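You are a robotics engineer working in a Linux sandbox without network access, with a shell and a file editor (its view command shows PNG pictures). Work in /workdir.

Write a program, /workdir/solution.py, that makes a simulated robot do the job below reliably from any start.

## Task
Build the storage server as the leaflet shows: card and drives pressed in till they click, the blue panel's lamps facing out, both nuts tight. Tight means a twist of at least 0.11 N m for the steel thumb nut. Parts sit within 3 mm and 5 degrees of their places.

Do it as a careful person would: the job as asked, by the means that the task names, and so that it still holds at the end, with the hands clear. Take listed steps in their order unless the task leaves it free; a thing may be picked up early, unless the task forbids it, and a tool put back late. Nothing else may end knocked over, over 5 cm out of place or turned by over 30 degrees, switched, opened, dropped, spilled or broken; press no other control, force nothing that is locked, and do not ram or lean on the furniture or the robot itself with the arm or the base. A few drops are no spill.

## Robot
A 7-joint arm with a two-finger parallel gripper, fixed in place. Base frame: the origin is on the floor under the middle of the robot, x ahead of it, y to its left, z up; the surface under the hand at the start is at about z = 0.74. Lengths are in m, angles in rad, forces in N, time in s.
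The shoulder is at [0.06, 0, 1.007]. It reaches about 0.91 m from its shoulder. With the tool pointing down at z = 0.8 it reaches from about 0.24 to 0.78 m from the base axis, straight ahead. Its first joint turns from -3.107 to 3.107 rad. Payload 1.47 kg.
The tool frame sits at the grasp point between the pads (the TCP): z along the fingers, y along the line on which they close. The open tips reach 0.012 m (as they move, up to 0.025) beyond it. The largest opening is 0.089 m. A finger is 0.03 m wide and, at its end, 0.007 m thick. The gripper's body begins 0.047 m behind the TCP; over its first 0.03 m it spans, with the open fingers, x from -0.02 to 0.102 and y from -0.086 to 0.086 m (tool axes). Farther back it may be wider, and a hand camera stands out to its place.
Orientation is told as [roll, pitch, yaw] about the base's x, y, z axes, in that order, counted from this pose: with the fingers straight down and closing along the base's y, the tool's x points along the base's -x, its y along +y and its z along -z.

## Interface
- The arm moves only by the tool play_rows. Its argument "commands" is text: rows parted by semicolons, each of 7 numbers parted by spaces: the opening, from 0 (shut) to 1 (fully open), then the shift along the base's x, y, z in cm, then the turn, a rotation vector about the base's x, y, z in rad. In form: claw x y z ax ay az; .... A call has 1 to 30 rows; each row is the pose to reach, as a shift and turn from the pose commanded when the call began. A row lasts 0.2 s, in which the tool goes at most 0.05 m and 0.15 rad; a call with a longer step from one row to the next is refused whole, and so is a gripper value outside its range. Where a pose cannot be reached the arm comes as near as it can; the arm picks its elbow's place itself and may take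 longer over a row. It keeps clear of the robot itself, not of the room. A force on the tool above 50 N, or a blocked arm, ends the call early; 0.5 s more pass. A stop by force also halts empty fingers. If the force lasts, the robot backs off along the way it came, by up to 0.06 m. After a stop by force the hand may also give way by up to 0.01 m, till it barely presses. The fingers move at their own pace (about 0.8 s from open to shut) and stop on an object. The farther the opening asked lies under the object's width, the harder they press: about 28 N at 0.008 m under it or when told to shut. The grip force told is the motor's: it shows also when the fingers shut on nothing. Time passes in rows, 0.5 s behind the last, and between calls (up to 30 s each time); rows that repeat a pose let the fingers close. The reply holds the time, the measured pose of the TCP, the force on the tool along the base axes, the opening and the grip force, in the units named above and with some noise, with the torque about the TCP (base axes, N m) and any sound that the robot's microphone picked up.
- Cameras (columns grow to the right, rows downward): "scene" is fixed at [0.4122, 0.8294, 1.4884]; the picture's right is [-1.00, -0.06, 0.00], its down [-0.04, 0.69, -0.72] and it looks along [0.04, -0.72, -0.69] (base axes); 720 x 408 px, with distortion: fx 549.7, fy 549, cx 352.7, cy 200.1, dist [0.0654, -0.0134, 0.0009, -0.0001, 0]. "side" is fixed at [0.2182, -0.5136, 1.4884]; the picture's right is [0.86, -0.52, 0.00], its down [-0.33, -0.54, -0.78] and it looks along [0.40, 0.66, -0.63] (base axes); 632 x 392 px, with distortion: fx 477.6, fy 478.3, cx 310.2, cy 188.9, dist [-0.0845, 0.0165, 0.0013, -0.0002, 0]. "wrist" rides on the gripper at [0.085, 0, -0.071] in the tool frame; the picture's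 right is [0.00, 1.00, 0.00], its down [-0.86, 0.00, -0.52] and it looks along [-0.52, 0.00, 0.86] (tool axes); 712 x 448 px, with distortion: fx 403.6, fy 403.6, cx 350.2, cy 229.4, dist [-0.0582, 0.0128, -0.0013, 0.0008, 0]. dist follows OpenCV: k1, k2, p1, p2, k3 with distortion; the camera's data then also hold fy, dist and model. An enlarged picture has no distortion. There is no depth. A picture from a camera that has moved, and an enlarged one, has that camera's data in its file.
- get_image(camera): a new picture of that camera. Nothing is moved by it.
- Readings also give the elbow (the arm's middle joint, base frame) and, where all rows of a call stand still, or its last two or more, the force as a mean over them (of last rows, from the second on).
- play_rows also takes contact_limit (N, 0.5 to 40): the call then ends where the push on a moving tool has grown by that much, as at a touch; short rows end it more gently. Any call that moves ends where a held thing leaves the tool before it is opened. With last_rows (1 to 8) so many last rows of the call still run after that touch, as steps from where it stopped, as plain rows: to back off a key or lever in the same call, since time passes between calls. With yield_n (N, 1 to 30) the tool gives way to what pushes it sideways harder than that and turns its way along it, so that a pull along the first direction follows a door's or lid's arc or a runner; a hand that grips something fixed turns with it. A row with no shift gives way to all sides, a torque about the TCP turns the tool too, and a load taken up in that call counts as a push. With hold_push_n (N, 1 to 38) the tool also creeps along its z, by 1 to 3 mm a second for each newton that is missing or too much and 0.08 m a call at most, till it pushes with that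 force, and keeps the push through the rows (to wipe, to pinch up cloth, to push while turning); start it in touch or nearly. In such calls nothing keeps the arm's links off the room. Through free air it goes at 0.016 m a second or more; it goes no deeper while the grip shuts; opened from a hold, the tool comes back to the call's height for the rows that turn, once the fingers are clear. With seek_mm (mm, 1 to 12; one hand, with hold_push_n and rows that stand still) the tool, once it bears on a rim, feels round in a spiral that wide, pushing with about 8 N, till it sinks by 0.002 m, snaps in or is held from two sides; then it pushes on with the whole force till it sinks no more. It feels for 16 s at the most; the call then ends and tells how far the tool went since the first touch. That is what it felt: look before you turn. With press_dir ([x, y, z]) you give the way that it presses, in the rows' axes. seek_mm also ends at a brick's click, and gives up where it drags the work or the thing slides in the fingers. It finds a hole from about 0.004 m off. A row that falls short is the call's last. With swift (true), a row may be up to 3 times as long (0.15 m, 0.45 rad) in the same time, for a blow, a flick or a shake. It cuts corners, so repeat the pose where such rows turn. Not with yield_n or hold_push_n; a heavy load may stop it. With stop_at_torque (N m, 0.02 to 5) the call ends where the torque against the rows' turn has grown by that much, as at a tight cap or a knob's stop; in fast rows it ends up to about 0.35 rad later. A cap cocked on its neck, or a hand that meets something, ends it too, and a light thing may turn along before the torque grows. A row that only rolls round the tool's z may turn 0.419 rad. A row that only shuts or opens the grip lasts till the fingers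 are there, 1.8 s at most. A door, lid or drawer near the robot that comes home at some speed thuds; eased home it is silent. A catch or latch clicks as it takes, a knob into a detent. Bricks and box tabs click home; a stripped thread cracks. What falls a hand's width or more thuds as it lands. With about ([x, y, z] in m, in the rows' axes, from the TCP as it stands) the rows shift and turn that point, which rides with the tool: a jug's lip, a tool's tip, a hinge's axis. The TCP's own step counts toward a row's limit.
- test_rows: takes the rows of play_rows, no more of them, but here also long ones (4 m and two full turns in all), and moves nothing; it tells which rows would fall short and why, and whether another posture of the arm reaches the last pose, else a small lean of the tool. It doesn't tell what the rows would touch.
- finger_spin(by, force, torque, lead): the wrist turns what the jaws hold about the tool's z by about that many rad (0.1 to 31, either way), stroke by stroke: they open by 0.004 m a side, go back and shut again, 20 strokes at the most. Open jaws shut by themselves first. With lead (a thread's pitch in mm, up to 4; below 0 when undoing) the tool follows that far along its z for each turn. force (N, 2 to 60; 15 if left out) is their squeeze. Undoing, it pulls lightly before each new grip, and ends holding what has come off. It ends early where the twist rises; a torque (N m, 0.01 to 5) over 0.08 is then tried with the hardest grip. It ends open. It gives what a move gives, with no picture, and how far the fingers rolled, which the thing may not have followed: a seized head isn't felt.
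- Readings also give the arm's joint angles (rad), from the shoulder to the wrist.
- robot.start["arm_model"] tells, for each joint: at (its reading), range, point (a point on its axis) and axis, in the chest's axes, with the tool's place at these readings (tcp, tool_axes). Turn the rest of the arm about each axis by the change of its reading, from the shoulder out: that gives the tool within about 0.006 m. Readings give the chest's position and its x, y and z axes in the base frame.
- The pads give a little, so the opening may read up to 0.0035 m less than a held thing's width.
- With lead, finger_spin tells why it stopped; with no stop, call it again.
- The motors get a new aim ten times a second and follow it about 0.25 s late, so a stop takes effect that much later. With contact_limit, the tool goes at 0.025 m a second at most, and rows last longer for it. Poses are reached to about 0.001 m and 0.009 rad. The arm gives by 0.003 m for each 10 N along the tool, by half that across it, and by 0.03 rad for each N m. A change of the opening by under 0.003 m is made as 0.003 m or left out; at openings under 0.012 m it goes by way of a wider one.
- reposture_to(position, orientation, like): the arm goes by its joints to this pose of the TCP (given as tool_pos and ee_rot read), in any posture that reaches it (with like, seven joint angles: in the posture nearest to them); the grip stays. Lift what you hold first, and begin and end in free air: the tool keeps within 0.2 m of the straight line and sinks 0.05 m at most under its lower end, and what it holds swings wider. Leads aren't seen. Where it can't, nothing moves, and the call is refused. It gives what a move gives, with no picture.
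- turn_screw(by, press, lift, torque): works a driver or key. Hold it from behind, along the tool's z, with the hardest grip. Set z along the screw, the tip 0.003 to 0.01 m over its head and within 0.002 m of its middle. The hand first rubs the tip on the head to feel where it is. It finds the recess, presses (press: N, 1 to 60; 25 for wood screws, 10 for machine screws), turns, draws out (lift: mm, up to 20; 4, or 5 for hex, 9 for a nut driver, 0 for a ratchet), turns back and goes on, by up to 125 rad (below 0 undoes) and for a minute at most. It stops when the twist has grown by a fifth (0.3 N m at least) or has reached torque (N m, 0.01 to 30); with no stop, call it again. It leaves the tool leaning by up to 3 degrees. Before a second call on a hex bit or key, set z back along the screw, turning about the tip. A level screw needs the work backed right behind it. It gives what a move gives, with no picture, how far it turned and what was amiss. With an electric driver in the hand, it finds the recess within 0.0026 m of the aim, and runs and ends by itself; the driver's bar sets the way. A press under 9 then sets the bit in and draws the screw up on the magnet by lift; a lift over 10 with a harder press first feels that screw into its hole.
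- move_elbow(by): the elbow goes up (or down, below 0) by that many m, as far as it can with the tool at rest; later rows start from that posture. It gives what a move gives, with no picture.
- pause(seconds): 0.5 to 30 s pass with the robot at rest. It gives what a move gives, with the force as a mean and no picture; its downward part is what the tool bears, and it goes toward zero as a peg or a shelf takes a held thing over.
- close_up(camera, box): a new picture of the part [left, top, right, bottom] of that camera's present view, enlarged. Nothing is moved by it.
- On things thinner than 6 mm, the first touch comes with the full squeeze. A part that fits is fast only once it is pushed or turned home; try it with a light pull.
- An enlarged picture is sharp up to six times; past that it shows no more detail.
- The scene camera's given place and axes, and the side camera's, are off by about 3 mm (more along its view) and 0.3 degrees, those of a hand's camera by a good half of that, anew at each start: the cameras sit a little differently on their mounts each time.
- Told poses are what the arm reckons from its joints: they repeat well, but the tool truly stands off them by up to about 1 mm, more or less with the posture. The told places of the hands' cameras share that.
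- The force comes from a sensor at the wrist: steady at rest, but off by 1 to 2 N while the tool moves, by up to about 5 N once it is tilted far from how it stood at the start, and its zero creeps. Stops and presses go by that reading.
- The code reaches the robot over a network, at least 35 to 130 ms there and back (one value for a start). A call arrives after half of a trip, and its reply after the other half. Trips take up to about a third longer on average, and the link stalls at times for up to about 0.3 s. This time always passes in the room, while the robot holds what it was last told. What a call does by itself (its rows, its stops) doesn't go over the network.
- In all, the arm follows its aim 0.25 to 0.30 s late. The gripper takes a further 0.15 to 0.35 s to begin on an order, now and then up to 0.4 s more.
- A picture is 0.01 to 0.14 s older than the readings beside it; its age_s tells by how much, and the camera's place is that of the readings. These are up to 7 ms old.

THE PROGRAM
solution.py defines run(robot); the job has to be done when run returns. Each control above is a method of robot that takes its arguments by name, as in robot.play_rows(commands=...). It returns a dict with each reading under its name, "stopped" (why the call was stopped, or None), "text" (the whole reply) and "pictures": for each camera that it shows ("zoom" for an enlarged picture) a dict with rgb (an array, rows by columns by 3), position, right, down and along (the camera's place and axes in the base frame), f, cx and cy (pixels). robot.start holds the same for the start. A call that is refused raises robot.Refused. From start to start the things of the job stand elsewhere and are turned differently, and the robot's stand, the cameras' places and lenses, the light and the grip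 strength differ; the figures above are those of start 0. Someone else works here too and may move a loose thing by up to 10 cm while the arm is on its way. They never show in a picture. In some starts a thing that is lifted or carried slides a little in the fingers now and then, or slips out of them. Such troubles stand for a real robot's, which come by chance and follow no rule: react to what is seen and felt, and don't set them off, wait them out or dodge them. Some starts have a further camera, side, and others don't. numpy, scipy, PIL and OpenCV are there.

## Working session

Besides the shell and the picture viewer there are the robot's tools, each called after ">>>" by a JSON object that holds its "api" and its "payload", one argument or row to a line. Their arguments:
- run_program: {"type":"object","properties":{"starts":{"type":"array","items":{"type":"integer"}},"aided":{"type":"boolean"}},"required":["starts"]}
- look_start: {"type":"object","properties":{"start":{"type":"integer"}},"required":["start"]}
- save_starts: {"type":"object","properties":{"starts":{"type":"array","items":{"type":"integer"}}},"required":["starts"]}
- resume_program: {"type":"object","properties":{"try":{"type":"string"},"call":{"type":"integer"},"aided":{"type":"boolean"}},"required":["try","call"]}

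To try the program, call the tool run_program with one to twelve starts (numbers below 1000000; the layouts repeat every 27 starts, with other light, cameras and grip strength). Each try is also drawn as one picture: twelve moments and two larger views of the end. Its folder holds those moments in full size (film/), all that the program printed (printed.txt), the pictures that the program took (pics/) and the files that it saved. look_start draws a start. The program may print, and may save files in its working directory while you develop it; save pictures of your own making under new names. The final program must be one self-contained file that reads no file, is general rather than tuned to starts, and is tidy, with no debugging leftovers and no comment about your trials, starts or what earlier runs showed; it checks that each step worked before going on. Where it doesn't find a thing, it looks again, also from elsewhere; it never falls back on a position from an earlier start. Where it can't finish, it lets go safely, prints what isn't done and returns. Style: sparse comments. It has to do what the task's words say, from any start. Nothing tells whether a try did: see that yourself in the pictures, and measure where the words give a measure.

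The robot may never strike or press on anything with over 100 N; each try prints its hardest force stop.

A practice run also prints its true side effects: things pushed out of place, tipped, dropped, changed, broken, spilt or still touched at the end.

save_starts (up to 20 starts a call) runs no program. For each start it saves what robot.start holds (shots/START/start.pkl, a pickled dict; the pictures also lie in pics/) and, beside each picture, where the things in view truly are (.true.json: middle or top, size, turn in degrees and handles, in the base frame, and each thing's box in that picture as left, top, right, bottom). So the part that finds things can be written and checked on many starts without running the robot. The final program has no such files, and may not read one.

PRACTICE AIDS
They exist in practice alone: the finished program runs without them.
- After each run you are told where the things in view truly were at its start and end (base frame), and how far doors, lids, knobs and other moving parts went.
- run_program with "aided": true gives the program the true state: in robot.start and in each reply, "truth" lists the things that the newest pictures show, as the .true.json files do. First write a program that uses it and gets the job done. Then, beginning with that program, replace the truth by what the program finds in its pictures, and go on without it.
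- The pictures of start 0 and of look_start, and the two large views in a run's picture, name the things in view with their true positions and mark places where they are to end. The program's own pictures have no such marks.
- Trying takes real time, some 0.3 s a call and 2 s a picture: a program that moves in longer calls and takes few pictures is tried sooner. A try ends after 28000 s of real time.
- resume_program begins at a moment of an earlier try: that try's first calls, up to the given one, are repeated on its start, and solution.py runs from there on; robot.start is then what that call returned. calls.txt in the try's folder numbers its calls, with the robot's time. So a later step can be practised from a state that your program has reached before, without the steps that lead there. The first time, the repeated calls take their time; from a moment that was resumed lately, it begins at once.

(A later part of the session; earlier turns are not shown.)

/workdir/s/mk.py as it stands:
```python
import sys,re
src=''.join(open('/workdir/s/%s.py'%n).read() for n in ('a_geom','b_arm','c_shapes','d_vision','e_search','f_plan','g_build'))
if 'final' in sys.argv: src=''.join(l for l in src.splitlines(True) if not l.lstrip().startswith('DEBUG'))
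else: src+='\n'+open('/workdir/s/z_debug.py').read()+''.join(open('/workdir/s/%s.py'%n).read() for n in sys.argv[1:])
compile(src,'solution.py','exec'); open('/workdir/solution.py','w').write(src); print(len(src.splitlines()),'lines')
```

View /workdir/runs/017_start27/film.png

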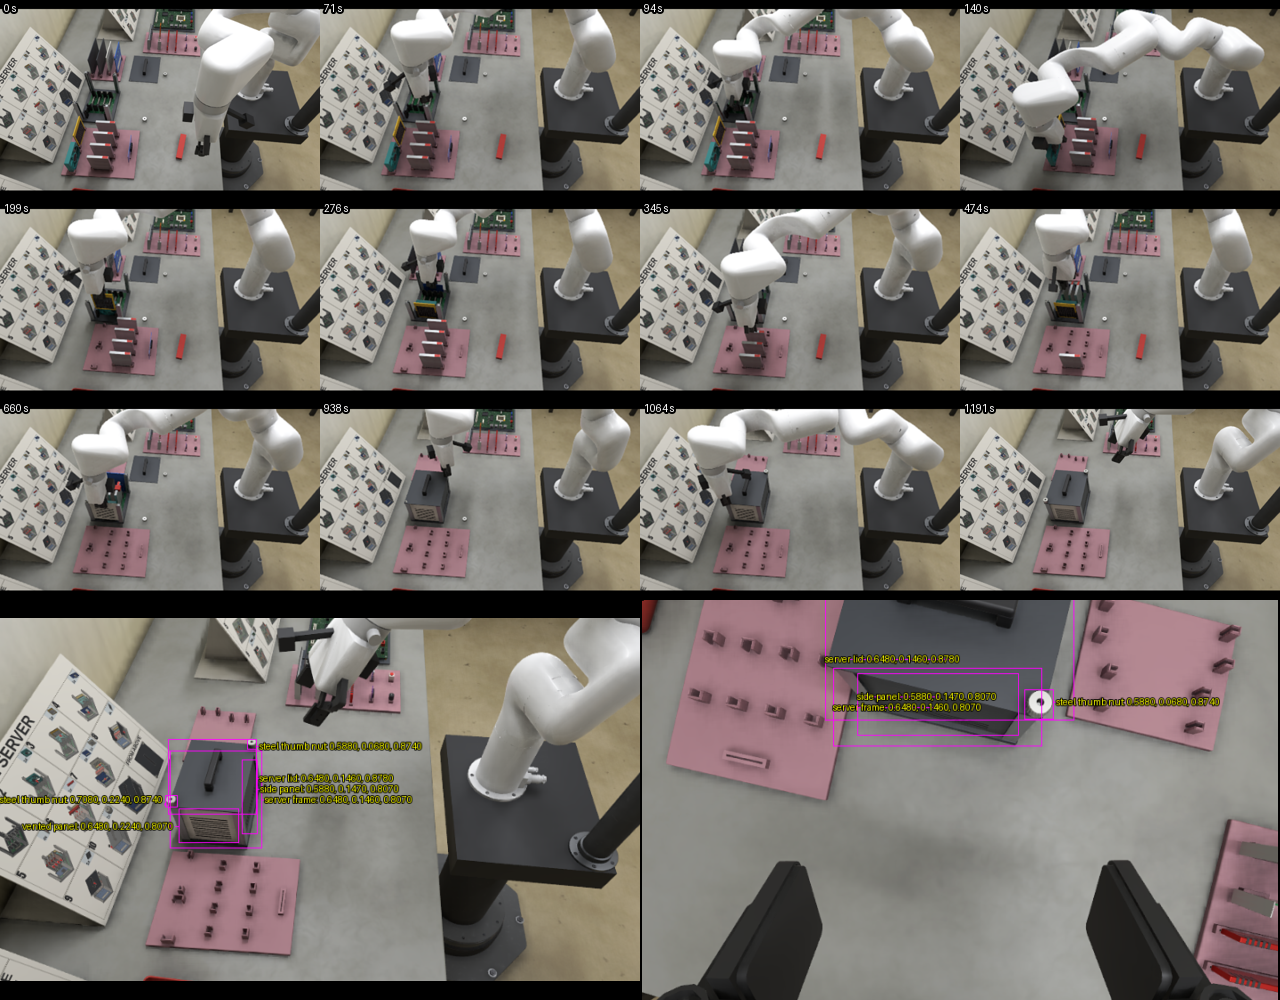

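```bash
cd /workdir; ls; ls runs | tail; cat s/a_geom.py s/b_arm.py
```

```text
pics
runs
s
shots
solution.py
start0
w
016_start34
016_start38
016_start39
016_start41
016_start42
016_start44
016_start47
016_start48
016_start53
017_start27
"""Builds the storage server. Lengths are in mm and poses are 4 x 4 matrices in the base frame."""
import itertools
from typing import NamedTuple

import cv2
import numpy as np
from scipy.spatial.transform import Rotation

UP = np.array([0.0, 0.0, 1.0])
DOWN = np.diag([-1.0, 1.0, -1.0, 1.0])
SHOULDER = np.array([60.0, 0.0, 1007.0])
inv, norm, rad = np.linalg.inv, np.linalg.norm, np.radians


class Trouble(Exception):
    pass


class Dropped(Trouble):
    def __init__(self, thing):
        super().__init__('the %s slipped out of the fingers' % thing.kind)
        self.thing = thing


# ---------------------------------------------------------------- geometry

def pose(x=0.0, y=0.0, z=0.0, yaw=0.0):
    c, s = np.cos(yaw), np.sin(yaw)
    return np.array([[c, -s, 0, x], [s, c, 0, y], [0, 0, 1, z], [0, 0, 0, 1]], float)


def turn(vector):
    T = np.eye(4)
    T[:3, :3] = Rotation.from_rotvec(vector).as_matrix()
    return T


def rotvec(T):
    return Rotation.from_matrix(T[:3, :3]).as_rotvec()


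def apply(T, points):
    return np.asarray(points, float) @ T[:3, :3].T + T[:3, 3]


def raised(T, dz):
    return pose(z=dz) @ T


def turned_about(T, point, vector):
    return pose(*point) @ turn(vector) @ pose(*-np.asarray(point, float)) @ T


def blend(A, B, f):
    T = turn(f * rotvec(B @ inv(A))) @ A
    T[:3, 3] = A[:3, 3] + f * (B[:3, 3] - A[:3, 3])
    return T


def wrap(angle):
    return (angle + np.pi) % (2 * np.pi) - np.pi


def yaw_of(T):
    return np.arctan2(-T[0, 1], T[1, 1])


def bearing(p):
    return np.arctan2(p[1] - SHOULDER[1], p[0] - SHOULDER[0])


def radius(p):
    return np.hypot(p[0] - SHOULDER[0], p[1] - SHOULDER[1])


def polar(r, az, z):
    return np.array([SHOULDER[0] + r * np.cos(az), SHOULDER[1] + r * np.sin(az), z])


def outward(az):
    """Axis about which the fingers swing away from the robot."""
    return np.array([np.sin(az), -np.cos(az), 0.0])


def slack(T):
    """How far the arm is from being stretched straight with the tool at T."""
    wrist = T[:3, 3] - 247 * T[:3, 2] - SHOULDER
    across = wrist - T[:3, 2] * (wrist @ T[:3, 2])
    return 645 - norm(wrist - 76 * across / norm(across))


def tilt_and_spin(T):
    """The tool's tilt from straight down, and its spin counted from the last joint's dead spot."""
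    axis = np.cross(-UP, T[:3, 2])
    tilt = axis / max(norm(axis), 1e-9) * np.arctan2(norm(axis), -T[2, 2])
    return tilt, (yaw_of(turn(-tilt) @ T) - bearing(T[:3, 3])) % (2 * np.pi)


def spin_room(T):
    return np.pi - abs(tilt_and_spin(T)[1] - np.pi)


def leaned(T, pivot, margin=5):
    """T, swung outward about the pivot as far as the reach makes necessary."""
    for angle in np.arange(0, 1.0, 0.02):
        Q = turned_about(T, pivot, angle * outward(bearing(pivot)))
        if slack(Q) > margin:
            break
    return Q


# ---------------------------------------------------------------- the arm

class Arm:
    """Keeps the commanded pose (aim) apart from the measured one (at)."""

    def __init__(self, robot):
        self.robot = robot
        self.read(robot.start)
        self.aim, self.opening = self.at, self.width

    def read(self, reply):
        self.reply, self.text = reply, reply.get('text', '')
        self.at = pose(*1000 * np.array(reply['tool_pos']))
        self.at[:3, :3] = Rotation.from_euler('xyz', reply['ee_rot']).as_matrix() @ DOWN[:3, :3]
        self.width, self.force = 1000 * reply['width'], np.array(reply['force'], float)

    def play(self, path, **options):
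        """Runs along the poses; False if the arm stopped on the way."""
        for first in range(0, len(path), 30):
            part, claw = path[first:first + 30], np.clip(self.opening / 89, 0, 1)
            rows = [(claw, *(T[:3, 3] - self.aim[:3, 3]) / 10, *rotvec(T @ inv(self.aim))) for T in part]
            self.read(self.robot.play_rows(
                commands=';'.join(' '.join('%.5f' % v for v in row) for row in rows), **options))
            DEBUG_TEXT(self)
            if 'on the row' in self.text:
                way = part[-1][:3, 3] - self.aim[:3, 3]
                self.aim = blend(self.aim, part[-1], (self.at - self.aim)[:3, 3] @ way / max(way @ way, 1e-9))
                return False
            if self.reply['stopped'] or 'short' in self.text or 'left the tool' in self.text:
                self.aim = self.at
                return False
            self.aim = part[-1]
        return True

    def line(self, T, step=40.0, rest=0, **options):
        start, way = self.aim, T[:3, 3] - self.aim[:3, 3]
        n = max(1, int(np.ceil(max(norm(way) / step, norm(rotvec(T @ inv(start))) / 0.14))))
        return self.play([blend(start, T, k / n) for k in range(1, n + 1)] + [T] * rest, **options)

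    def grip(self, opening):
        self.opening = opening
        self.play([self.aim] * 3)

    def travel(self, goal, floor, tip=(0, 0, 25)):
        """Goes up, over and down, with the point tip (tool frame) no lower than floor on the way over."""
        def state(T):
            p, (tilt, spin) = apply(T, tip), tilt_and_spin(T)
            return np.array([*p, *tilt[:2], spin + wrap(bearing(T[:3, 3]) - bearing(p))])

        def tool(s):
            T = turn([s[3], s[4], 0]) @ pose(yaw=s[5] + bearing(s)) @ DOWN
            return leaned(pose(*s[:3]) @ T @ pose(*-np.array(tip, float)), s[:3], min(5, slack(goal) - 1))

        a, b = state(self.aim), state(goal)
        stops = [a, np.r_[a[:2], max(a[2], floor), a[3:]], np.r_[b[:2], max(b[2], floor), b[3:]], b]
        path = [self.aim]
        for u, v in zip(stops, stops[1:]):
            n = int(np.ceil(max(norm(v[:3] - u[:3]) / 30, norm(v[3:] - u[3:]) / 0.11)))
            for T in [tool(u + (v - u) * k / n) for k in range(1, n + 1)] + [tool(v)] * (n > 0):
                last = path[-1]
                m = max(1, int(np.ceil(max(norm(T[:3, 3] - last[:3, 3]) / 48, norm(rotvec(T @ inv(last))) / 0.145))))
                path += [blend(last, T, k / m) for k in range(1, m + 1)]
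        return self.play(path[1:] + [goal])

    def unfold(self, T):
        """Takes the posture with the elbow straight up, at T."""
        euler = Rotation.from_matrix((T @ DOWN)[:3, :3]).as_euler('xyz')
        like = [bearing(T[:3, 3]), 0, 0, 1.8, 0, 1.5, np.pi - tilt_and_spin(T)[1]]
        self.read(self.robot.reposture_to(position=list(T[:3, 3] / 1000), orientation=list(euler), like=like))
        self.aim = T

    def settle(self, T, points):
        """Corrects the aim till the given points of the tool are where T wants them."""
        self.line(T, rest=1)
        for _ in range(3):
            if np.abs(apply(self.at, points) - apply(T, points))[:, :2].max() < 0.3:
                break
            self.aim = self.at
            self.line(T, rest=1)

    def relax(self):
        """Takes the strain out of the arm while it touches something."""
        for _ in range(2):
            self.line(self.at, rest=1)

    def press(self, most):
        """Bears straight down, harder and harder, till a click is heard or the force is most."""
        start, zero, depth = self.aim, self.force, self.at[2, 3]
        clicked = False
        while not clicked and self.force[2] - zero[2] < most and depth - self.at[2, 3] < 14 and start[2, 3] - self.aim[2, 3] < 45:
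            push = self.force - zero
            step = np.r_[np.clip(0.12 * push[:2], -1, 1), -np.clip((most + 1 - push[2]) / 2, 1.5, 4)]
            if not self.line(pose(*step) @ self.aim, rest=2):
                break
            clicked = self.clicked()
            DEBUG('   press', np.round(self.force - zero, 1), np.round(self.aim[:3, 3] - start[:3, 3], 1), np.round(self.at[:3, 3] - start[:3, 3], 1), clicked)
        self.line(raised(start, self.at[2, 3] - start[2, 3]), step=6, rest=1)
        return clicked or self.clicked()

    def clicked(self):
        return any('snap' in line or 'click' in line for line in self.text.split('\n') if line.startswith('heard'))
```

```bash
cd /workdir; cat s/g_build.py
```

```text
# ---------------------------------------------------------------- the job

SURVEY = [[(400, -22), (620, -32), (620, 0), (620, 32), (400, 22)],
          [(720, 16), (720, -16), (560, -58), (400, 0), (560, 58)],
          [(500, 90), (500, 125), (500, -90), (500, -125)]]
SURE = {'drive rack': 0.34, 'panel rack': 0.38, 'frame': 0.36, 'lid': 0.4, 'comb': 0.45, 'nut': 0.42}
NEAR = (20, 20, 0.7, 0.003, 0.003, 0.2)


class Builder:
    def __init__(self, robot):
        self.robot, self.arm = robot, Arm(robot)
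        self.bench, self.mount = 740.0, np.zeros(6)
        self.roots, self.held, self.grip, self.origins = [], None, None, {}
        self.frame = self.floorplan = None
        scene = robot.start['pictures']['scene']
        eye, along = 1000 * np.array(scene['position']), np.array(scene['along'])
        self.heading = bearing(eye + along * (self.bench - eye[2]) / along[2])

    def things(self, but=None):
        return [t for root in self.roots for t in root.family() if t is not but]

    def loose(self):
        return [t for t in self.roots if t.kind in ('lid', 'comb', 'nut')]

    def holders(self):
        return [t for t in self.roots if t.kind in ('frame', 'drive rack', 'panel rack')]

    # moving

    def move(self, T):
        arm = self.arm
        tip = inv(self.grip)[:3, 3] if self.held else (0, 0, 25)
        for _ in range(2):
            arrived = arm.travel(T, self.bench + 170, tip)
            self.check_hold()
            if arrived:
                return
        if norm(arm.at[:3, 3] - T[:3, 3]) > 5:
            raise Trouble('the arm does not get to its aim')

    def straighten(self, always=False):
        """With an empty hand: brings the elbow back up if it has wandered off."""
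        arm = self.arm
        if always or abs(arm.reply['joint angles'][2]) > 0.5:
            p = arm.aim[:3, 3]
            p = polar(np.clip(radius(p), 400, 560), bearing(p), max(p[2], self.bench + 290))
            T = pose(*p, bearing(p) + np.clip(tilt_and_spin(arm.aim)[1], 0.6, 2 * np.pi - 0.6)) @ DOWN
            if always:
                arm.line(pose(*(p - arm.aim[:3, 3])) @ arm.aim)
                T = pose(*polar(450, self.heading, p[2]), self.heading + np.pi) @ DOWN
            else:
                self.move(T)
            try:
                arm.unfold(T)
            except self.robot.Refused:
                pass

    def check_hold(self):
        if self.held and self.arm.width < 0.45 * GRIPS[self.held.kind][0]:
            thing, self.held = self.held, None
            raise Dropped(thing)

    def touch(self, T, top):
        """Feels with the shut fingertips, from above T, for a surface expected at the height top; returns its height."""
        arm, tip = self.arm, fingertip(0)
        T = raised(T, top + tip - T[2, 3])
        arm.line(raised(T, 16), contact_limit=8)
        arm.grip(0)
        arm.line(raised(T, -5), step=2.5, contact_limit=3)
        return arm.at[2, 3] - tip

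    # looking

    def view(self):
        reply = self.robot.get_image(camera='wrist')
        view = View(reply['pictures']['wrist'], self.arm.width)
        if self.held:
            self.held.T = self.arm.at @ inv(self.grip)
            for box in self.held.shape.boxes:
                view.blank(view.clear, self.held.T, box + [(0, 0, -8), (0, 0, 0)], 1.5)
        view.T = view.told @ twist(self.mount)
        return view

    def overhead(self, r, az, height=490):
        """A view straight down from that place."""
        if not self.held:
            self.arm.opening = 89
        T = turn(0.543 * outward(az)) @ pose(yaw=az + np.pi) @ DOWN
        self.move(pose(*polar(r, az, self.bench + height)) @ T @ pose(*-CAMERA[:3, 3]))
        return self.view()

    def search(self, thing, views, centre, half):
        others = [t for t in self.things() if t not in thing.family()]
        before = thing.T
        if thing.kind == 'nut':
            found = nut_candidates(views, others, centre, half, self.bench)
            DEBUG('nuts', [(round(float(m), 2), T[:2, 3].round()) for m, T in found[:3]])
            match, thing.T = found[0] if found else (0, before)
        else:
            match = find_oblong(thing, views, others, centre, half, self.bench)
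        if match < SURE[thing.kind]:
            thing.T = before
        return match >= SURE[thing.kind]

    def survey(self):
        missing = [make(kind, pose()) for kind in ('drive rack', 'panel rack', 'lid', 'frame', 'comb', 'nut', 'nut')]
        views, centre = [], polar(520, self.heading, self.bench)
        for number, places in enumerate(SURVEY):
            views += [self.overhead(r, self.heading + rad(az)) for r, az in places]
            for thing in list(missing):
                if self.search(thing, views, centre, 600 + 300 * (number == 2)):
                    missing.remove(thing)
                    self.roots.append(thing)
            if not missing or (number and all(t.kind == 'nut' for t in missing)):
                break
        else:
            raise Trouble('the %s is not to be found' % missing[0].kind)
        self.frame = next(t for t in self.roots if t.kind == 'frame')
        self.floorplan = Floorplan(views, self.things(), self.frame.T[:3, 3] * (0.85, 0.85, 1), self.bench)

    def find_again(self, thing):
        """Looks for a thing that isn't where it was: first from above its old place, then from all round."""
        print('looking for the', thing.kind)
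        p, views = thing.T[:3, 3], []
        r, az = np.clip(radius(p), 380, 720), bearing(p)
        rounds = [([(r - 40, az)], p, 260), ([(r, az - 0.17), (r, az + 0.17)], p, 300)]
        rounds += [([(r, self.heading + rad(az)) for r, az in places], polar(520, self.heading, 0), 600) for places in SURVEY[:2]]
        for places, centre, half in rounds:
            views += [self.overhead(*place) for place in places]
            if self.search(thing, views, centre, half):
                DEBUG('found again', thing.kind, (thing.T[:3, 3] - p).round())
                return
        raise Trouble('the %s is not to be found' % thing.kind)

    def level(self, thing, point):
        """Stands the thing flat on the bench, with that point of it staying where it was seen."""
        T = pose(z=self.bench, yaw=yaw_of(thing.T))
        thing.T = pose(*(apply(thing.T, point) - apply(T, point))[:2]) @ T

    def sight(self, root, point, view=None):
        """Measures from where the hand is how the thing stands; False if it isn't there."""
        view, before = view or self.view(), root.T
        small = root.kind in ('nut', 'comb', 'lid')
        match = fit(view, root, self.things(self.held), 8, 0 if root.kind == 'nut' else 0.06, ON_BENCH if small else NEAR)
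        DEBUG('  sight', root.kind, round(match, 2), (root.T[:3, 3] - before[:3, 3]).round(1), (1e3 * rotvec(inv(before) @ root.T)).round())
        if match < 0.22:
            root.T = before
            return False
        self.level(root, point)
        return True

    def calibrate(self):
        """Finds the hand camera's true place and the bench's true height."""
        arm, frame = self.arm, self.frame
        for _ in range(3):
            p = apply(frame.T, (0, 0, 220))
            T = leaned(pose(*p, bearing(p) + np.pi) @ DOWN, p, 12)
            self.move(T)
            if self.sight(frame, (0, 0, 60)):
                break
            self.find_again(frame)
        views = []
        for spin in (-2.1, 0, 2.1):
            try:
                arm.unfold(T @ pose(yaw=spin))
            except self.robot.Refused:
                self.move(T @ pose(yaw=spin))
            views.append(self.view())
        self.mount = calibrate(views, frame, self.things(), self.mount)
        post = min((apply(frame.T, (x, -y, POST_TOP)) for x, y in STUDS), key=radius)
        T = pose(*post, bearing(post) + np.pi) @ DOWN
        arm.opening = 12
        self.move(raised(T, 60))
        rise = self.touch(T, post[2]) - post[2]
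        arm.line(raised(arm.aim, 20))
        DEBUG('bench rise', rise)
        self.bench += rise
        for root in self.roots:
            self.level(root, (0, 0, 0))
        self.mount = calibrate(views, frame, self.things(), self.mount)
        self.level(frame, (0, 0, 60))
        self.origins = {holder: holder.T[:3, 3] for holder in self.holders()}

    # gripping

    def take_hold(self, thing, choose, width=None, depth=None):
        """Shuts the fingers on the thing, with the grip that choose gives for where it turns out to be."""
        arm, root = self.arm, thing.holder or thing
        width, depth = width or GRIPS[thing.kind][0], depth or GRIPS[thing.kind][1]
        self.straighten()
        for _ in range(6):
            grip = choose()
            T = thing.T @ grip
            arm.opening = min(89, width + 14)
            above = backed(T, depth + 30)
            self.move(leaned(above, above[:3, 3]))
            if not self.sight(root, apply(inv(root.T) @ T, (0, 0, 20))):
                self.find_again(root)
                continue
            if norm((thing.T @ grip - T)[:3, 3]) > 6:
                continue
            T = thing.T @ grip
            arm.line(backed(T, depth + 3))
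            there = arm.line(backed(T, 2), step=5, contact_limit=6)
            if there:
                arm.settle(T, [(0, 0, 20)])
                arm.grip(0)
                DEBUG(' grip', thing.kind, round(arm.width, 1), arm.reply['grasp_force'], (inv(T) @ arm.at)[:3, 3].round(1), (1e3 * rotvec(inv(T) @ arm.at)).round(), arm.force, 'slack', round(slack(T)), np.round(arm.reply['joint angles'], 2)[[2, 6]])
                if -min(3.6, 0.55 * width) < arm.width - width < 2.5:
                    error = inv(T) @ arm.at
                    return grip @ twist([error[0, 3], 0, error[2, 3], 0, rotvec(error)[1], 0])
                arm.grip(min(89, width + 14))
            print('missed the', thing.kind)
            arm.line(backed(arm.aim, depth + 5))
        raise Trouble('the %s cannot be gripped' % thing.kind)

    def pick(self, thing, choose):
        self.grip = self.take_hold(thing, choose)
        if thing.holder:
            thing.attach(None, thing.T)
        else:
            self.roots.remove(thing)
        self.held = thing
        self.arm.line(raised(self.arm.aim, 22), step=8)
        self.check_hold()

    def let_go(self, kind):
        arm, (width, depth) = self.arm, GRIPS[kind]
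        self.held = None
        arm.grip(max(width + 5.5, 12.5))
        arm.line(backed(arm.aim, depth + 4), step=12)

    def park(self, thing, keep_off):
        """Sets a loose thing down on a free spot, where it is easy to take from above."""
        arm, others = self.arm, self.things(thing)
        opening = GRIPS[thing.kind][0] + 14

        def choose():
            if thing.kind == 'nut':
                return nut_grips(thing, others)[0][1]
            return min((upright(thing.kind, yaw=yaw) for yaw in (0, np.pi)), key=lambda g: awkwardness(thing.T @ g, opening, others))

        spots = self.floorplan.spots(thing, [t for t in self.roots if t is not thing], keep_off)
        if not spots:
            raise Trouble('there is no room for the %s' % thing.kind)
        self.pick(thing, choose)
        options = []
        for rank, spot in enumerate(spots[:400:5]):
            for yaw in rad(np.arange(0, 360, 45 if thing.kind == 'nut' else 180)):
                T = spot @ pose(yaw=yaw)
                options.append((awkwardness(T @ self.grip, opening, others) + rank / 10, T))
            if min(cost for cost, _ in options) < 4 + rank / 10:
                break
        spot = min(options, key=lambda option: option[0])[1]
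        DEBUG('park', thing.kind, spot[:2, 3].round())
        self.move(raised(spot @ self.grip, 25))
        arm.line(raised(spot @ self.grip, -3), step=4, contact_limit=3)
        self.check_hold()
        self.let_go(thing.kind)
        thing.T = spot
        self.roots.append(thing)

    # sliding the holders into reach

    def fingertips(self, holder):
        """The highest points, in the holder's axes, at which the fingertips will have to stand upright."""
        if holder is not self.frame:
            return [apply(t.local, (0, 0, t.shape.size[2] + 3)) for t in holder.parts]
        return [apply(s.at(s.mouth + HOVER), (s.off_centre, 0, SHAPES[s.kind].size[2] - GRIPS[s.kind][1]))
                for s in SLOTS[len(holder.parts):]]

    def plan_shifts(self):
        """For each holder: its slide, the loose things in the way, and the spots that it slides over."""
        plans, keep_off = {}, False
        for holder in sorted(self.holders(), key=lambda t: t is self.frame):
            tips = self.fingertips(holder)
            if tips:
                fixed = [t for t in self.holders() if t is not holder]
                shift, blockers = self.floorplan.shift(holder, tips, fixed, self.loose(), keep_off)
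                plans[holder] = shift, blockers, self.floorplan.cover(holder, 4, shift)
                keep_off = keep_off | plans[holder][2]
        return plans, keep_off

    def in_reach(self, holder, margin=4):
        return all(slack(pose(*(p + 25 * UP)) @ DOWN) > margin for p in apply(holder.T, np.reshape(self.fingertips(holder), (-1, 3))))

    def bring_into_reach(self, holder):
        for _ in range(8):
            if self.in_reach(holder):
                return
            p = holder.T[:3, 3]
            view = self.overhead(radius(p) - 130, bearing(p), 430)
            for thing in self.loose():
                if view.shows(view.project(thing.T[:3, 3])) and norm(thing.T[:2, 3] - p[:2]) < 260:
                    if not self.sight(thing, (0, 0, 0), view):
                        self.find_again(thing)
            plans, keep_off = self.plan_shifts()
            shift, blockers, _ = plans[holder]
            for thing in blockers:
                self.park(thing, keep_off)
            self.slide(holder, holder.T[:3, 3] + shift)
        raise Trouble('the %s stays out of reach' % holder.kind)

    def slide(self, holder, goal):
        """Slides a holder over the bench, by its drive bays, its lid's handle or the nearest part in it."""
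        arm = self.arm
        if holder.parts:
            handles = [t for t in holder.parts if t.kind in ('drive', 'lid') or 'panel' in t.kind]
            if holder is self.frame:
                handles = [t for t in handles if t.kind == 'lid'] or handles
            if not handles:
                raise Trouble('the %s cannot be slid' % holder.kind)
            handle = min(handles, key=lambda t: radius(t.T[:3, 3]))
            width, depth = GRIPS[handle.kind][0], 20 if handle.kind == 'lid' else 28
            grips = [upright(handle.kind, yaw=yaw, depth=depth) for yaw in (0, np.pi)]
        else:
            handle, width, depth = holder, 76.9, 21
            grips = [pose(0, -6, 52.4 - depth + fingertip(width), yaw) @ DOWN for yaw in (0, np.pi)]
        others = self.things(handle)
        self.take_hold(handle, lambda: min(grips, key=lambda g: awkwardness(handle.T @ g, width + 12, others)), width, depth)
        start, shift = arm.at, (goal - holder.T[:3, 3]) * (1, 1, 0)
        if norm(shift) < 190:
            arm.line(pose(*shift * (1 + (4 if holder is self.frame else 1) / norm(shift))) @ arm.aim, step=4, contact_limit=28 if holder is self.frame else 12)
            DEBUG('slid', holder.kind, shift.round(), (arm.at - start)[:3, 3].round(1), arm.force)
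            arm.relax()
        holder.T = pose(*(arm.at - start)[:2, 3]) @ holder.T
        arm.grip(min(89, width + 12))
        arm.line(raised(arm.aim, depth + 4), step=12)

    def slide_back(self, holder):
        """Leaves a holder that was pulled far near its old place again."""
        away = (holder.T[:3, 3] - self.origins[holder]) * (1, 1, 0)
        if 44 < norm(away) < 190:
            self.slide(holder, self.origins[holder] + away * 40 / norm(away))

    # fitting the parts

    def next_part(self, slot):
        stock = [t for t in self.things() if t.kind == slot.kind and t.holder is not self.frame]
        if not stock:
            stock = [Thing(slot.kind, self.frame.T)]
            self.find_again(stock[0])
            self.roots.append(stock[0])
        return (max if slot.kind == 'side panel' else min)(stock, key=lambda t: radius(t.T[:3, 3]))

    def fetch(self, part, slot):
        """Picks the part up; afterwards its own axes are those of the slot."""
        if part.kind == 'nut':
            for _ in range(3):
                if abs(nut_grips(part, self.things(part))[0][1][2, 2]) > 0.999:
                    break
                self.park(part, False)
            self.pick(part, lambda: nut_grips(part, self.things(part), (0,))[0][1])
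            there = self.frame.T @ slot.at(slot.mouth)
            self.grip = pose(yaw=bearing(there[:3, 3]) + np.pi - yaw_of(there @ self.grip)) @ self.grip
            return
        width, chosen = GRIPS[part.kind][0], []

        def choose():
            others, options = self.things(part), []
            for flip, yaw in itertools.product((0, np.pi) if part.kind in EITHER_WAY else (0,), (0, np.pi)):
                grip = upright(part.kind, slot.off_centre, yaw)
                cost = awkwardness(part.T @ pose(yaw=flip) @ grip, width + 14, others)
                cost += awkwardness(self.frame.T @ slot.at(slot.seat) @ grip, width + 6, others)
                options.append((cost, flip, pose(yaw=flip) @ grip))
            chosen[:] = min(options, key=lambda option: option[0])
            DEBUG(' costs', [round(o[0]) for o in options])
            return chosen[2]

        self.pick(part, choose)
        self.grip = pose(yaw=-chosen[1]) @ self.grip

    def hover(self, slot):
        """Brings the held part over its slot, and measures the frame from there."""
        arm, frame, low = self.arm, self.frame, slot.mouth + HOVER + 5 * (slot.kind == 'nut')
        for _ in range(4):
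            T = frame.T @ slot.at(max(low, 150 if low < 120 else 139)) @ self.grip
            self.move(leaned(T, apply(T, inv(self.grip)[:3, 3]), 3))
            if slot.kind == 'lid':
                return
            if not self.sight(frame, (slot.x, slot.y, slot.mouth)):
                self.find_again(frame)
                continue
            if low < 120:
                arm.line(frame.T @ slot.at(150) @ self.grip)
                arm.line(frame.T @ slot.at(low) @ self.grip, step=5, rest=1, contact_limit=6)
                self.check_hold()
                self.sight(frame, (slot.x, slot.y, slot.mouth))
            return
        raise Trouble('the frame cannot be made out')

    def height(self):
        """Of the held part's underside, if it hasn't slid in the fingers."""
        return (self.arm.at @ inv(self.grip))[2, 3] - self.bench

    def lower(self, slot, nudge):
        """Lowers the held part into its slot; False if it sticks at the mouth."""
        arm, frame = self.arm, self.frame
        size, depth = SHAPES[slot.kind].size, GRIPS[slot.kind][1]
        ends = apply(inv(self.grip), [(-size[0], 0, 0), (size[0], 0, 0)])
        tool = lambda z: frame.T @ slot.at(z) @ pose(*nudge) @ self.grip
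        arm.settle(tool(slot.mouth + 11), ends)
        DEBUG('  settled', (apply(arm.at, ends) - apply(tool(slot.mouth + 11), ends)).round(1).tolist(), np.round(arm.reply['joint angles'], 2)[[2, 6]], round(slack(arm.at)))
        end = max(slot.seat - 3, slot.lowest - size[2] + depth)
        arm.line(tool(slot.mouth - 3), step=2.5, contact_limit=4) and arm.line(tool(end), step=5, contact_limit=6)
        self.check_hold()
        DEBUG('  lowered', slot.kind, round(self.height(), 1), 'seat', slot.seat, 'end', end, arm.force)
        if slot.kind == 'card':
            return arm.press(22) or self.height() < slot.seat + 1.5
        if slot.kind == 'nut':
            return self.height() < slot.mouth + 9
        return self.height() < max(slot.mouth - 4, end + 1)

    def seat(self, slot):
        """Lets go of the part, feels how high it stands and presses it home."""
        arm, grip = self.arm, self.grip
        self.let_go(slot.kind)
        top = self.bench + slot.seat + SHAPES[slot.kind].size[2]
        T = self.frame.T @ slot.at(slot.seat) @ pose(y=4 * (slot.kind == 'card')) @ grip
        proud = self.touch(T, top) - top
        DEBUG('  proud', round(proud, 1))
        if slot.kind == 'drive':
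            clicked = arm.press(38)
            proud = arm.at[2, 3] - fingertip(0) - top
            DEBUG('  proud', round(proud, 1), clicked)
            proud = 0 if clicked else max(proud, 2)
        elif proud > 1.2:
            arm.press(14)
            proud = arm.at[2, 3] - fingertip(0) - top
            DEBUG('  proud', round(proud, 1))
        arm.line(raised(arm.aim, 15))
        return abs(proud) < 1.8

    def tighten(self, slot):
        arm, start = self.arm, self.arm.at[2, 3]
        self.held, tight = None, False
        for _ in range(7):
            arm.read(self.robot.finger_spin(by=25, lead=0.8, torque=0.18))
            DEBUG('  spin', round(start - arm.at[2, 3], 1), arm.text.split('\n')[-3:])
            tight = 'rose to the torque' in arm.text
            if tight or 'hold nothing' in arm.text:
                break
        arm.aim, arm.opening = arm.at, max(arm.width, 26)
        arm.line(raised(arm.aim, 20), step=10)
        top = self.bench + slot.seat + SHAPES['nut'].size[2]
        proud = self.touch(arm.aim, top) - top
        DEBUG('  proud', round(proud, 1))
        arm.line(raised(arm.aim, 20))
        return tight and abs(proud) < 1.8

    def install(self, slot):
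        part = self.next_part(slot)
        if part.holder:
            if part.kind == 'card' or len(part.holder.parts) == 1:
                self.slide_back(part.holder)
            self.bring_into_reach(part.holder)
        self.fetch(part, slot)
        self.hover(slot)
        for nudge in ((0, 0), (0, 0), (0, 1.2), (0, -1.2), (1.3, 0), (-1.3, 0), (1.3, 1.2), (-1.3, -1.2), (1.3, -1.2), (-1.3, 1.2)):
            if self.lower(slot, nudge):
                break
            print('the', slot.kind, 'sticks; trying again')
            self.arm.line(self.frame.T @ slot.at(slot.mouth + HOVER) @ self.grip, step=10, rest=1)
            if slot.kind != 'lid':
                self.sight(self.frame, (slot.x, slot.y, slot.mouth))
        else:
            raise Trouble('the %s does not go into its place' % slot.kind)
        seated = self.tighten(slot) if slot.kind == 'nut' else self.seat(slot)
        part.attach(self.frame, slot.at(slot.seat))
        if not seated:
            raise Trouble('the %s is not fully home' % slot.kind)

    def build(self):
        self.straighten(always=True)
        self.survey()
        self.calibrate()
        self.bring_into_reach(self.frame)
        for slot in SLOTS:
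            DEBUG('==', slot.kind, self.arm.reply['clock'])
            self.install(slot)
        self.slide_back(self.frame)

    def withdraw(self):
        arm = self.arm
        if self.held:
            arm.line(raised(arm.aim, -200), step=5, contact_limit=4)
            self.let_go(self.held.kind)
        p = polar(450, bearing(arm.aim[:3, 3]), self.bench + 330)
        self.move(pose(*p, bearing(p) + np.pi) @ DOWN)


def run(robot):
    builder = Builder(robot)
    try:
        builder.build()
        print('the server is built')
    except (Trouble, robot.Refused) as trouble:
        done = len(builder.frame.parts) if builder.frame else 0
        print('stopped:', trouble, '- not done:', ', '.join(slot.kind for slot in SLOTS[done:]) or 'the last step')
    builder.withdraw()
    DEBUG_END(builder)
```

```bash
cd /workdir; cat s/c_shapes.py s/f_plan.py s/z_debug.py mk.py
```

```text
# ---------------------------------------------------------------- shapes of the things

def as_boxes(blocks):
    return np.array([np.sort(np.reshape(b[:6], (3, 2)), 1).T for b in blocks], float)


def corners(box, margin=0.0):
    return np.array(list(itertools.product(*zip(box[0] - margin, box[1] + margin))))


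class Shape:
    """Blocks (x0, x1, y0, y1, z0, z1, with a chamfer's width and height) and drawn outlines."""

    def __init__(self, blocks, outlines=(), step=3.0):
        self.boxes = as_boxes(blocks)
        self.size = np.abs(self.boxes).max((0, 1))
        edges = [(a, b) for loop in outlines for a, b in zip(loop, np.roll(loop, -1, 0))]
        for block, ((x0, y0, z0), (x1, y1, z1)) in zip(blocks, self.boxes):
            levels = [(0, z0), (0, z1 - block[7]), (block[6], z1)] if len(block) > 6 else [(0, z0), (0, z1)]
            rings = [np.array([(x0 + i, y0 + i, z), (x1 - i, y0 + i, z), (x1 - i, y1 - i, z), (x0 + i, y1 - i, z)])
                     for i, z in levels]
            edges += [(a, b) for ring in rings for a, b in zip(ring, np.roll(ring, -1, 0))]
            edges += list(zip(*rings[:2]))
        points, along = [], []
        for a, b in edges:
            n = max(1, round(norm(b - a) / step))
            points += [a + (b - a) * (k + 0.5) / n for k in range(n)]
            along += [(b - a) / norm(b - a)] * n
        self.points, self.along = np.array(points), np.array(along)
        self.cores = self.boxes + np.array([[0.06, 0.06, 0.06], [-0.06, -0.06, -0.06]])
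        self.cores[:, 1, 2] -= [block[7] if len(block) > 6 else 0 for block in blocks]

    def hides(self, points, eye):
        way = eye - points
        way[np.abs(way) < 1e-9] = 1e-9
        hidden = np.zeros(len(points), bool)
        for low, high in self.cores:
            a, b = (low - points) / way, (high - points) / way
            hidden |= np.maximum(np.minimum(a, b).max(1), 0) < np.minimum(np.maximum(a, b).min(1), 1)
        return hidden


def circle(x, y, z, r, n=16):
    a = np.arange(n) * 2 * np.pi / n
    return np.c_[x + r * np.cos(a), y + r * np.sin(a), np.full(n, z)]


def oblong(x, y0, y1, z):
    return np.array([(-x, y0, z), (x, y0, z), (x, y1, z), (-x, y1, z)], float)


def slab(length, thickness, top, bottom=0):
    return -length / 2, length / 2, -thickness / 2, thickness / 2, bottom, top


BAYS = (-36, -12, 12, 36)
STUDS = ((-60, -78), (60, 78))
POST_TOP, STUD_TOP, FLOOR = 124.3, 135, 12


def frame_shape():
    def guides(half, gap, top):
        for s in (-1, 1):
            yield s * half, s * (half + 3), -gap - 3, gap + 3, FLOOR, top, 0.95, 2.1
            for t in (-1, 1):
                yield s * (half - 5), s * (half + 1.8), t * gap, t * (gap + 3), FLOOR, top, 0.95, 2.1

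    blocks = [(*slab(134, 170, FLOOR), 0.6, 0.6), (-23.15, 23.15, -64.25, -55.95, FLOOR, 22.4)]
    for sx, sy in itertools.product((-1, 1), repeat=2):
        x, y, rest = 60 * sx, 78 * sy, (FLOOR, POST_TOP, 0.95, 2.1)
        blocks.append((x - 5, x + 5, y - 5, y + 5, *rest))
        for s in (-1, 1):
            blocks.append((x + 1.92 * s, x + 5 * s, y - 4 * sy, y - 10.5 * sy, *rest))
            blocks.append((x - 4 * sx, x - 10.5 * sx, y + 1.92 * s, y + 5 * s, *rest))
    for x in BAYS:
        blocks += [(x - 4.75, x + 4.75, -41.45, 29.45, FLOOR, 15.75), (x - 1.3, x + 1.3, -34, 2, 15.75, 20.7)]
        blocks += [(x + b[2], x + b[3], b[0] - 6, b[1] - 6, *b[4:]) for b in guides(35.45, 5.1, 52.4)]
    for y, gap, top in ((47.1, 7.9, 42.4), (66.1, 1.87, 57.5)):
        blocks += [(b[0], b[1], b[2] + y, b[3] + y, *b[4:]) for b in guides(40.5, gap, top)]
    blocks += [(x - 2.3, x + 2.3, y - 2.3, y + 2.3, POST_TOP, STUD_TOP) for x, y in STUDS]
    return Shape(blocks, [oblong(21.15, -61.85, -58.35, 22.4), oblong(53.1, -66.8, 43.2, FLOOR + 0.1)])


def nut_shape():
    shape = Shape([slab(12, 12, 13.5)], [circle(0, 0, 14, 2.8, 12), circle(0, 0, 14, 8.3, 28), circle(0, 0, 0, 8.8, 28)])
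    shape.points, shape.along = shape.points[:68], shape.along[:68]
    shape.boxes, shape.size = np.array([[(-9, -9, 0), (9, 9, 14)]], float), np.array([9, 9, 14.0])
    return shape


SHAPES = {
    'frame': frame_shape(),
    'drive rack': Shape([slab(189, 254, 7.5)]),
    'panel rack': Shape([slab(169, 145, 7.5)]),
    'fan': Shape([slab(80, 15, 80)]),
    'screen': Shape([slab(80, 3, 96)]),
    'card': Shape([slab(84, 1.6, 58, 8.5)]),
    'drive': Shape([(*slab(70, 9.5, 100), 0.3, 0.3)]),
    'front panel': Shape([slab(109, 3, 111)]),
    'vented panel': Shape([slab(109, 3, 111)]),
    'side panel': Shape([slab(145, 3, 111)]),
    'comb': Shape([slab(100, 22, 15, 9.5)] + [(a, b, -11, 11, 0, 9.5) for a, b in
                                              ((-50, -41.5), (-30.5, -17.5), (-6.5, 6.5), (17.5, 30.5), (41.5, 50))]),
    'lid': Shape([slab(170, 134, 3), slab(89.2, 13.6, 27.5, 20), (-44.6, -32.6, -6.8, 6.8, 3, 20), (32.6, 44.6, -6.8, 6.8, 3, 20)],
                 [circle(y, -x, 3, 3.3, 8) for x, y in STUDS]),
    'nut': nut_shape(),
}


class Thing:
    """A thing on the bench, or one that stands in a holder: local is its pose in there."""

    def __init__(self, kind, local, holder=None):
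        self.kind, self.shape, self.parts, self.holder = kind, SHAPES[kind], [], None
        self.attach(holder, local)

    def attach(self, holder, local):
        if self.holder:
            self.holder.parts.remove(self)
        self.holder, self.local = holder, local
        if holder:
            holder.parts.append(self)

    @property
    def T(self):
        return self.holder.T @ self.local if self.holder else self.local

    @T.setter
    def T(self, T):
        self.local = inv(self.holder.T) @ T if self.holder else T

    def family(self):
        return [self] + self.parts


def make(kind, T):
    thing = Thing(kind, T)
    if kind == 'drive rack':
        stock = [('fan', -47, 88, 0), ('screen', 47, 88, 0), ('card', 0, -102, 0)]
        stock += [('drive', x, -12, np.pi / 2) for x in (66, 22, -22, -66)]
    elif kind == 'panel rack':
        stock = [(k, 0, 37 * i - 55.5, 0) for i, k in enumerate(('front panel', 'vented panel', 'side panel', 'side panel'))]
    else:
        stock = []
    for part, x, y, yaw in stock:
        Thing(part, pose(x, y, 8, yaw), thing)
    return thing


# ---------------------------------------------------------------- planning

class Slot(NamedTuple):
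    """A part's place in the frame. It enters its guides at the height mouth, and the fingertips stay above lowest."""
    kind: str
    x: float
    y: float
    yaw: float
    seat: float
    mouth: float
    lowest: float = 0.0
    off_centre: float = 0.0

    def at(self, z):
        return pose(self.x, self.y, z, self.yaw)


SLOTS = [Slot('fan', 0, 47.1, 0, FLOOR, 42.4),
         Slot('screen', 0, 66.1, 0, FLOOR, 57.5, lowest=94),
         Slot('card', 0, -60.1, 0, 14.3, 22.4),
         *[Slot('drive', x, -6, np.pi / 2, 15.8, 52.4) for x in BAYS],
         Slot('comb', 0, -6, 0, 106.5, 115.8, lowest=117.3),
         Slot('front panel', 0, -78, 0, FLOOR, POST_TOP),
         Slot('vented panel', 0, 78, 0, FLOOR, POST_TOP, lowest=110),
         *[Slot('side panel', x, 0, np.pi / 2, FLOOR, POST_TOP, off_centre=24) for x in (-60, 60)],
         Slot('lid', 0, 0, np.pi / 2, POST_TOP, STUD_TOP),
         *[Slot('nut', x, y, 0, POST_TOP + 2.7, STUD_TOP) for x, y in STUDS]]

# width between the fingers, and how far below the top the fingertips go
GRIPS = {'fan': (15, 25), 'screen': (3, 21), 'card': (1.6, 12), 'drive': (9.5, 18), 'comb': (22, 11),
         'front panel': (3, 25), 'vented panel': (3, 21), 'side panel': (3, 25), 'lid': (13.6, 20), 'nut': (18, 12)}
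EITHER_WAY = ('comb', 'side panel', 'lid')
HOVER = 15


def upright(kind, x=0.0, yaw=0.0, depth=None):
    """The tool's pose, in the part's own axes, for a grip from straight above."""
    width, usual = GRIPS[kind]
    return pose(x, 0, SHAPES[kind].size[2] - (depth or usual) + fingertip(width), yaw) @ DOWN


def slanted(yaw, tilt):
    """A grip on a nut with the tool tilted about the line on which the fingers close."""
    x = 11 * np.clip(tilt / rad(45), -1, 1)
    beyond = (5 - (15 - abs(x)) * np.sin(abs(tilt))) / np.cos(tilt)
    return pose(0, 0, 7, yaw) @ DOWN @ turn([0, -tilt, 0]) @ pose(-x, 0, beyond - fingertip(18))


def backed(T, distance):
    return T @ pose(z=-distance)


def box_distance(points, boxes):
    d = np.maximum(boxes[:, None, 0] - points, points - boxes[:, None, 1])
    return (norm(np.maximum(d, 0), axis=2) + np.minimum(d.max(2), 0)).min()


def clearance(T, opening, things):
    """The gap between the hand at T and the things."""
    boxes, gap = hand_boxes(opening), 50.0
    tips = apply(T, np.concatenate([corners(b) for b in boxes]))
    for t in things:
        if norm(t.T[:2, 3] - T[:2, 3]) < norm(t.shape.size[:2]) + 220:
            points = apply(inv(T) @ t.T, t.shape.points[::3])
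            gap = min(gap, box_distance(points, boxes), box_distance(apply(inv(t.T), tips), t.shape.boxes))
    return gap


def awkwardness(T, opening, things, way=25):
    """How ill the pose suits the arm: out of reach, at the last joint's stop, or close to things."""
    reach = min(slack(T), slack(backed(T, way)), slack(raised(T, way)))
    gap = clearance(T, opening, things)
    return (100 * max(0, 4 - reach) + max(0, 15 - reach) + 300 * max(0, 0.2 - spin_room(T)) + 4 * max(0, 1.2 - spin_room(T))
            + 30 * max(0, 1 - gap) + max(0, 12 - gap))


def nut_grips(nut, things, tilts=(0, 15, 30, 40, 48)):
    """Grips on the nut with their costs, the best first."""
    options = []
    for tilt in rad(tilts):
        for yaw, side in itertools.product(rad(np.arange(0, 360, 15)), (1, -1) if tilt else (1,)):
            grip = slanted(yaw, side * tilt)
            options.append((awkwardness(nut.T @ grip, 32, things) + (tilt > 0) * 14 + 5 * tilt, grip))
        options.sort(key=lambda option: option[0])
        if options[0][0] < 20:
            break
    return options


class Floorplan:
    """Which spots of the bench are bare, and which are taken by things that aren't part of the job."""
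    CELL = 2.5

    def __init__(self, views, things, centre, bench):
        self.xy = grid(centre, 560, self.CELL)
        votes = looks = 0
        for view in views:
            mask = view.clear.copy()
            for t in things:
                for box in t.shape.boxes:
                    view.blank(mask, t.T, box, 8)
            colour, seen = from_above(view, self.xy, bench, mask)
            votes, looks = votes + bare(colour) * seen, looks + seen
        self.foreign = cv2.morphologyEx((2 * votes < looks).astype(np.uint8), cv2.MORPH_OPEN, np.ones((3, 3))) > 0
        self.unseen = looks == 0
        for t in things:
            self.unseen &= ~self.cover(t, 30)

    def cover(self, thing, margin, shift=(0, 0, 0)):
        """The spots under the thing and, with a shift, all that it slides over."""
        outline = apply(thing.T, corners(np.array([-thing.shape.size, thing.shape.size]), margin))
        cells = (np.r_[outline, outline + shift][:, :2] - self.xy[0, 0]) / self.CELL
        mask = np.zeros(self.foreign.shape, np.uint8)
        return cv2.fillConvexPoly(mask, cv2.convexHull(np.round(cells).astype(np.int32)), 1) > 0

    def shift(self, holder, tips, fixed, loose, keep_off=False):
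        """The cheapest slide after which the fingertips reach all tips upright, and the loose things in its way."""
        def reaches(shift):
            return all(slack(pose(*(p + shift + 25 * UP)) @ DOWN) > 9 for p in apply(holder.T, tips))

        if reaches(0):
            return np.zeros(3), []
        taken, here = self.foreign | keep_off, self.cover(holder, 4)
        for t in fixed:
            taken = taken | self.cover(t, 4)
        options = []
        for angle in bearing(holder.T[:3, 3]) + rad(np.arange(100, 261, 5)):
            way = np.array([np.cos(angle), np.sin(angle), 0])
            length = next((s for s in range(6, 180, 3) if reaches(s * way)), None)
            if length:
                swept = self.cover(holder, 4, length * way) & ~here
                blockers = [t for t in loose if (swept & self.cover(t, 5)).any()]
                cost = length + 40 * len(blockers) + 15 * (swept & taken).sum() + 40 * (length > 45)
                options.append((cost, length * way, blockers))
        if not options:
            raise Trouble('the %s is out of reach' % holder.kind)
        DEBUG('shift', holder.kind, [(round(o[0]), o[1].round(), len(o[2])) for o in sorted(options, key=lambda option: option[0])[:1]])
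        return min(options, key=lambda option: option[0])[1:]

    def spots(self, thing, others, keep_off):
        """Free places for the thing, the nearest first."""
        taken = self.foreign | self.unseen | keep_off
        for t in others:
            taken = taken | self.cover(t, 25 if t.kind == 'frame' else 0)
        r = norm(self.xy - SHOULDER[:2], axis=2)
        around, found = grid((0, 0), 140, self.CELL), []
        for swing in rad([0] if thing.kind == 'nut' else np.arange(-75, 91, 15)):
            yaw = yaw_of(thing.T) + swing
            outline = (np.abs(around @ pose(yaw=yaw)[:2, :2]) < thing.shape.size[:2] + 16).all(2)
            crowd = cv2.filter2D(taken.astype(np.float32), -1, outline.astype(np.float32), borderType=cv2.BORDER_REPLICATE)
            for p in self.xy[::4, ::4][((crowd < 0.5) & (r > 330) & (r < 660))[::4, ::4]]:
                found.append((norm(p - thing.T[:2, 3]) + 30 * abs(swing), *p, yaw))
        return [pose(x, y, thing.T[2, 3], yaw) for _, x, y, yaw in sorted(found)]

def DEBUG(*a): print(*a)
def DEBUG_TEXT(arm):
    L=[l[:110] for l in arm.text.split('\n') if l.split(':')[0] not in ('mean force','clock','tool_pos','ee_rot','force','moment','width','grasp_force','joint angles','elbow','chest position','chest axes',"joints allow a turn about the tool's z of") and 'changed by as much' not in l and l.strip()]
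    if L: print('   !!',arm.reply['clock'],L,arm.at[:3,3].round(),'w',arm.width)
def DEBUG_END(b):
    if b.frame:
        p=b.frame.T[:3,3]; b.overhead(radius(p)-150,bearing(p),400)
    print('END',len(b.frame.parts) if b.frame else 0,b.arm.reply['clock'])cat: mk.py: No such file or directory
```

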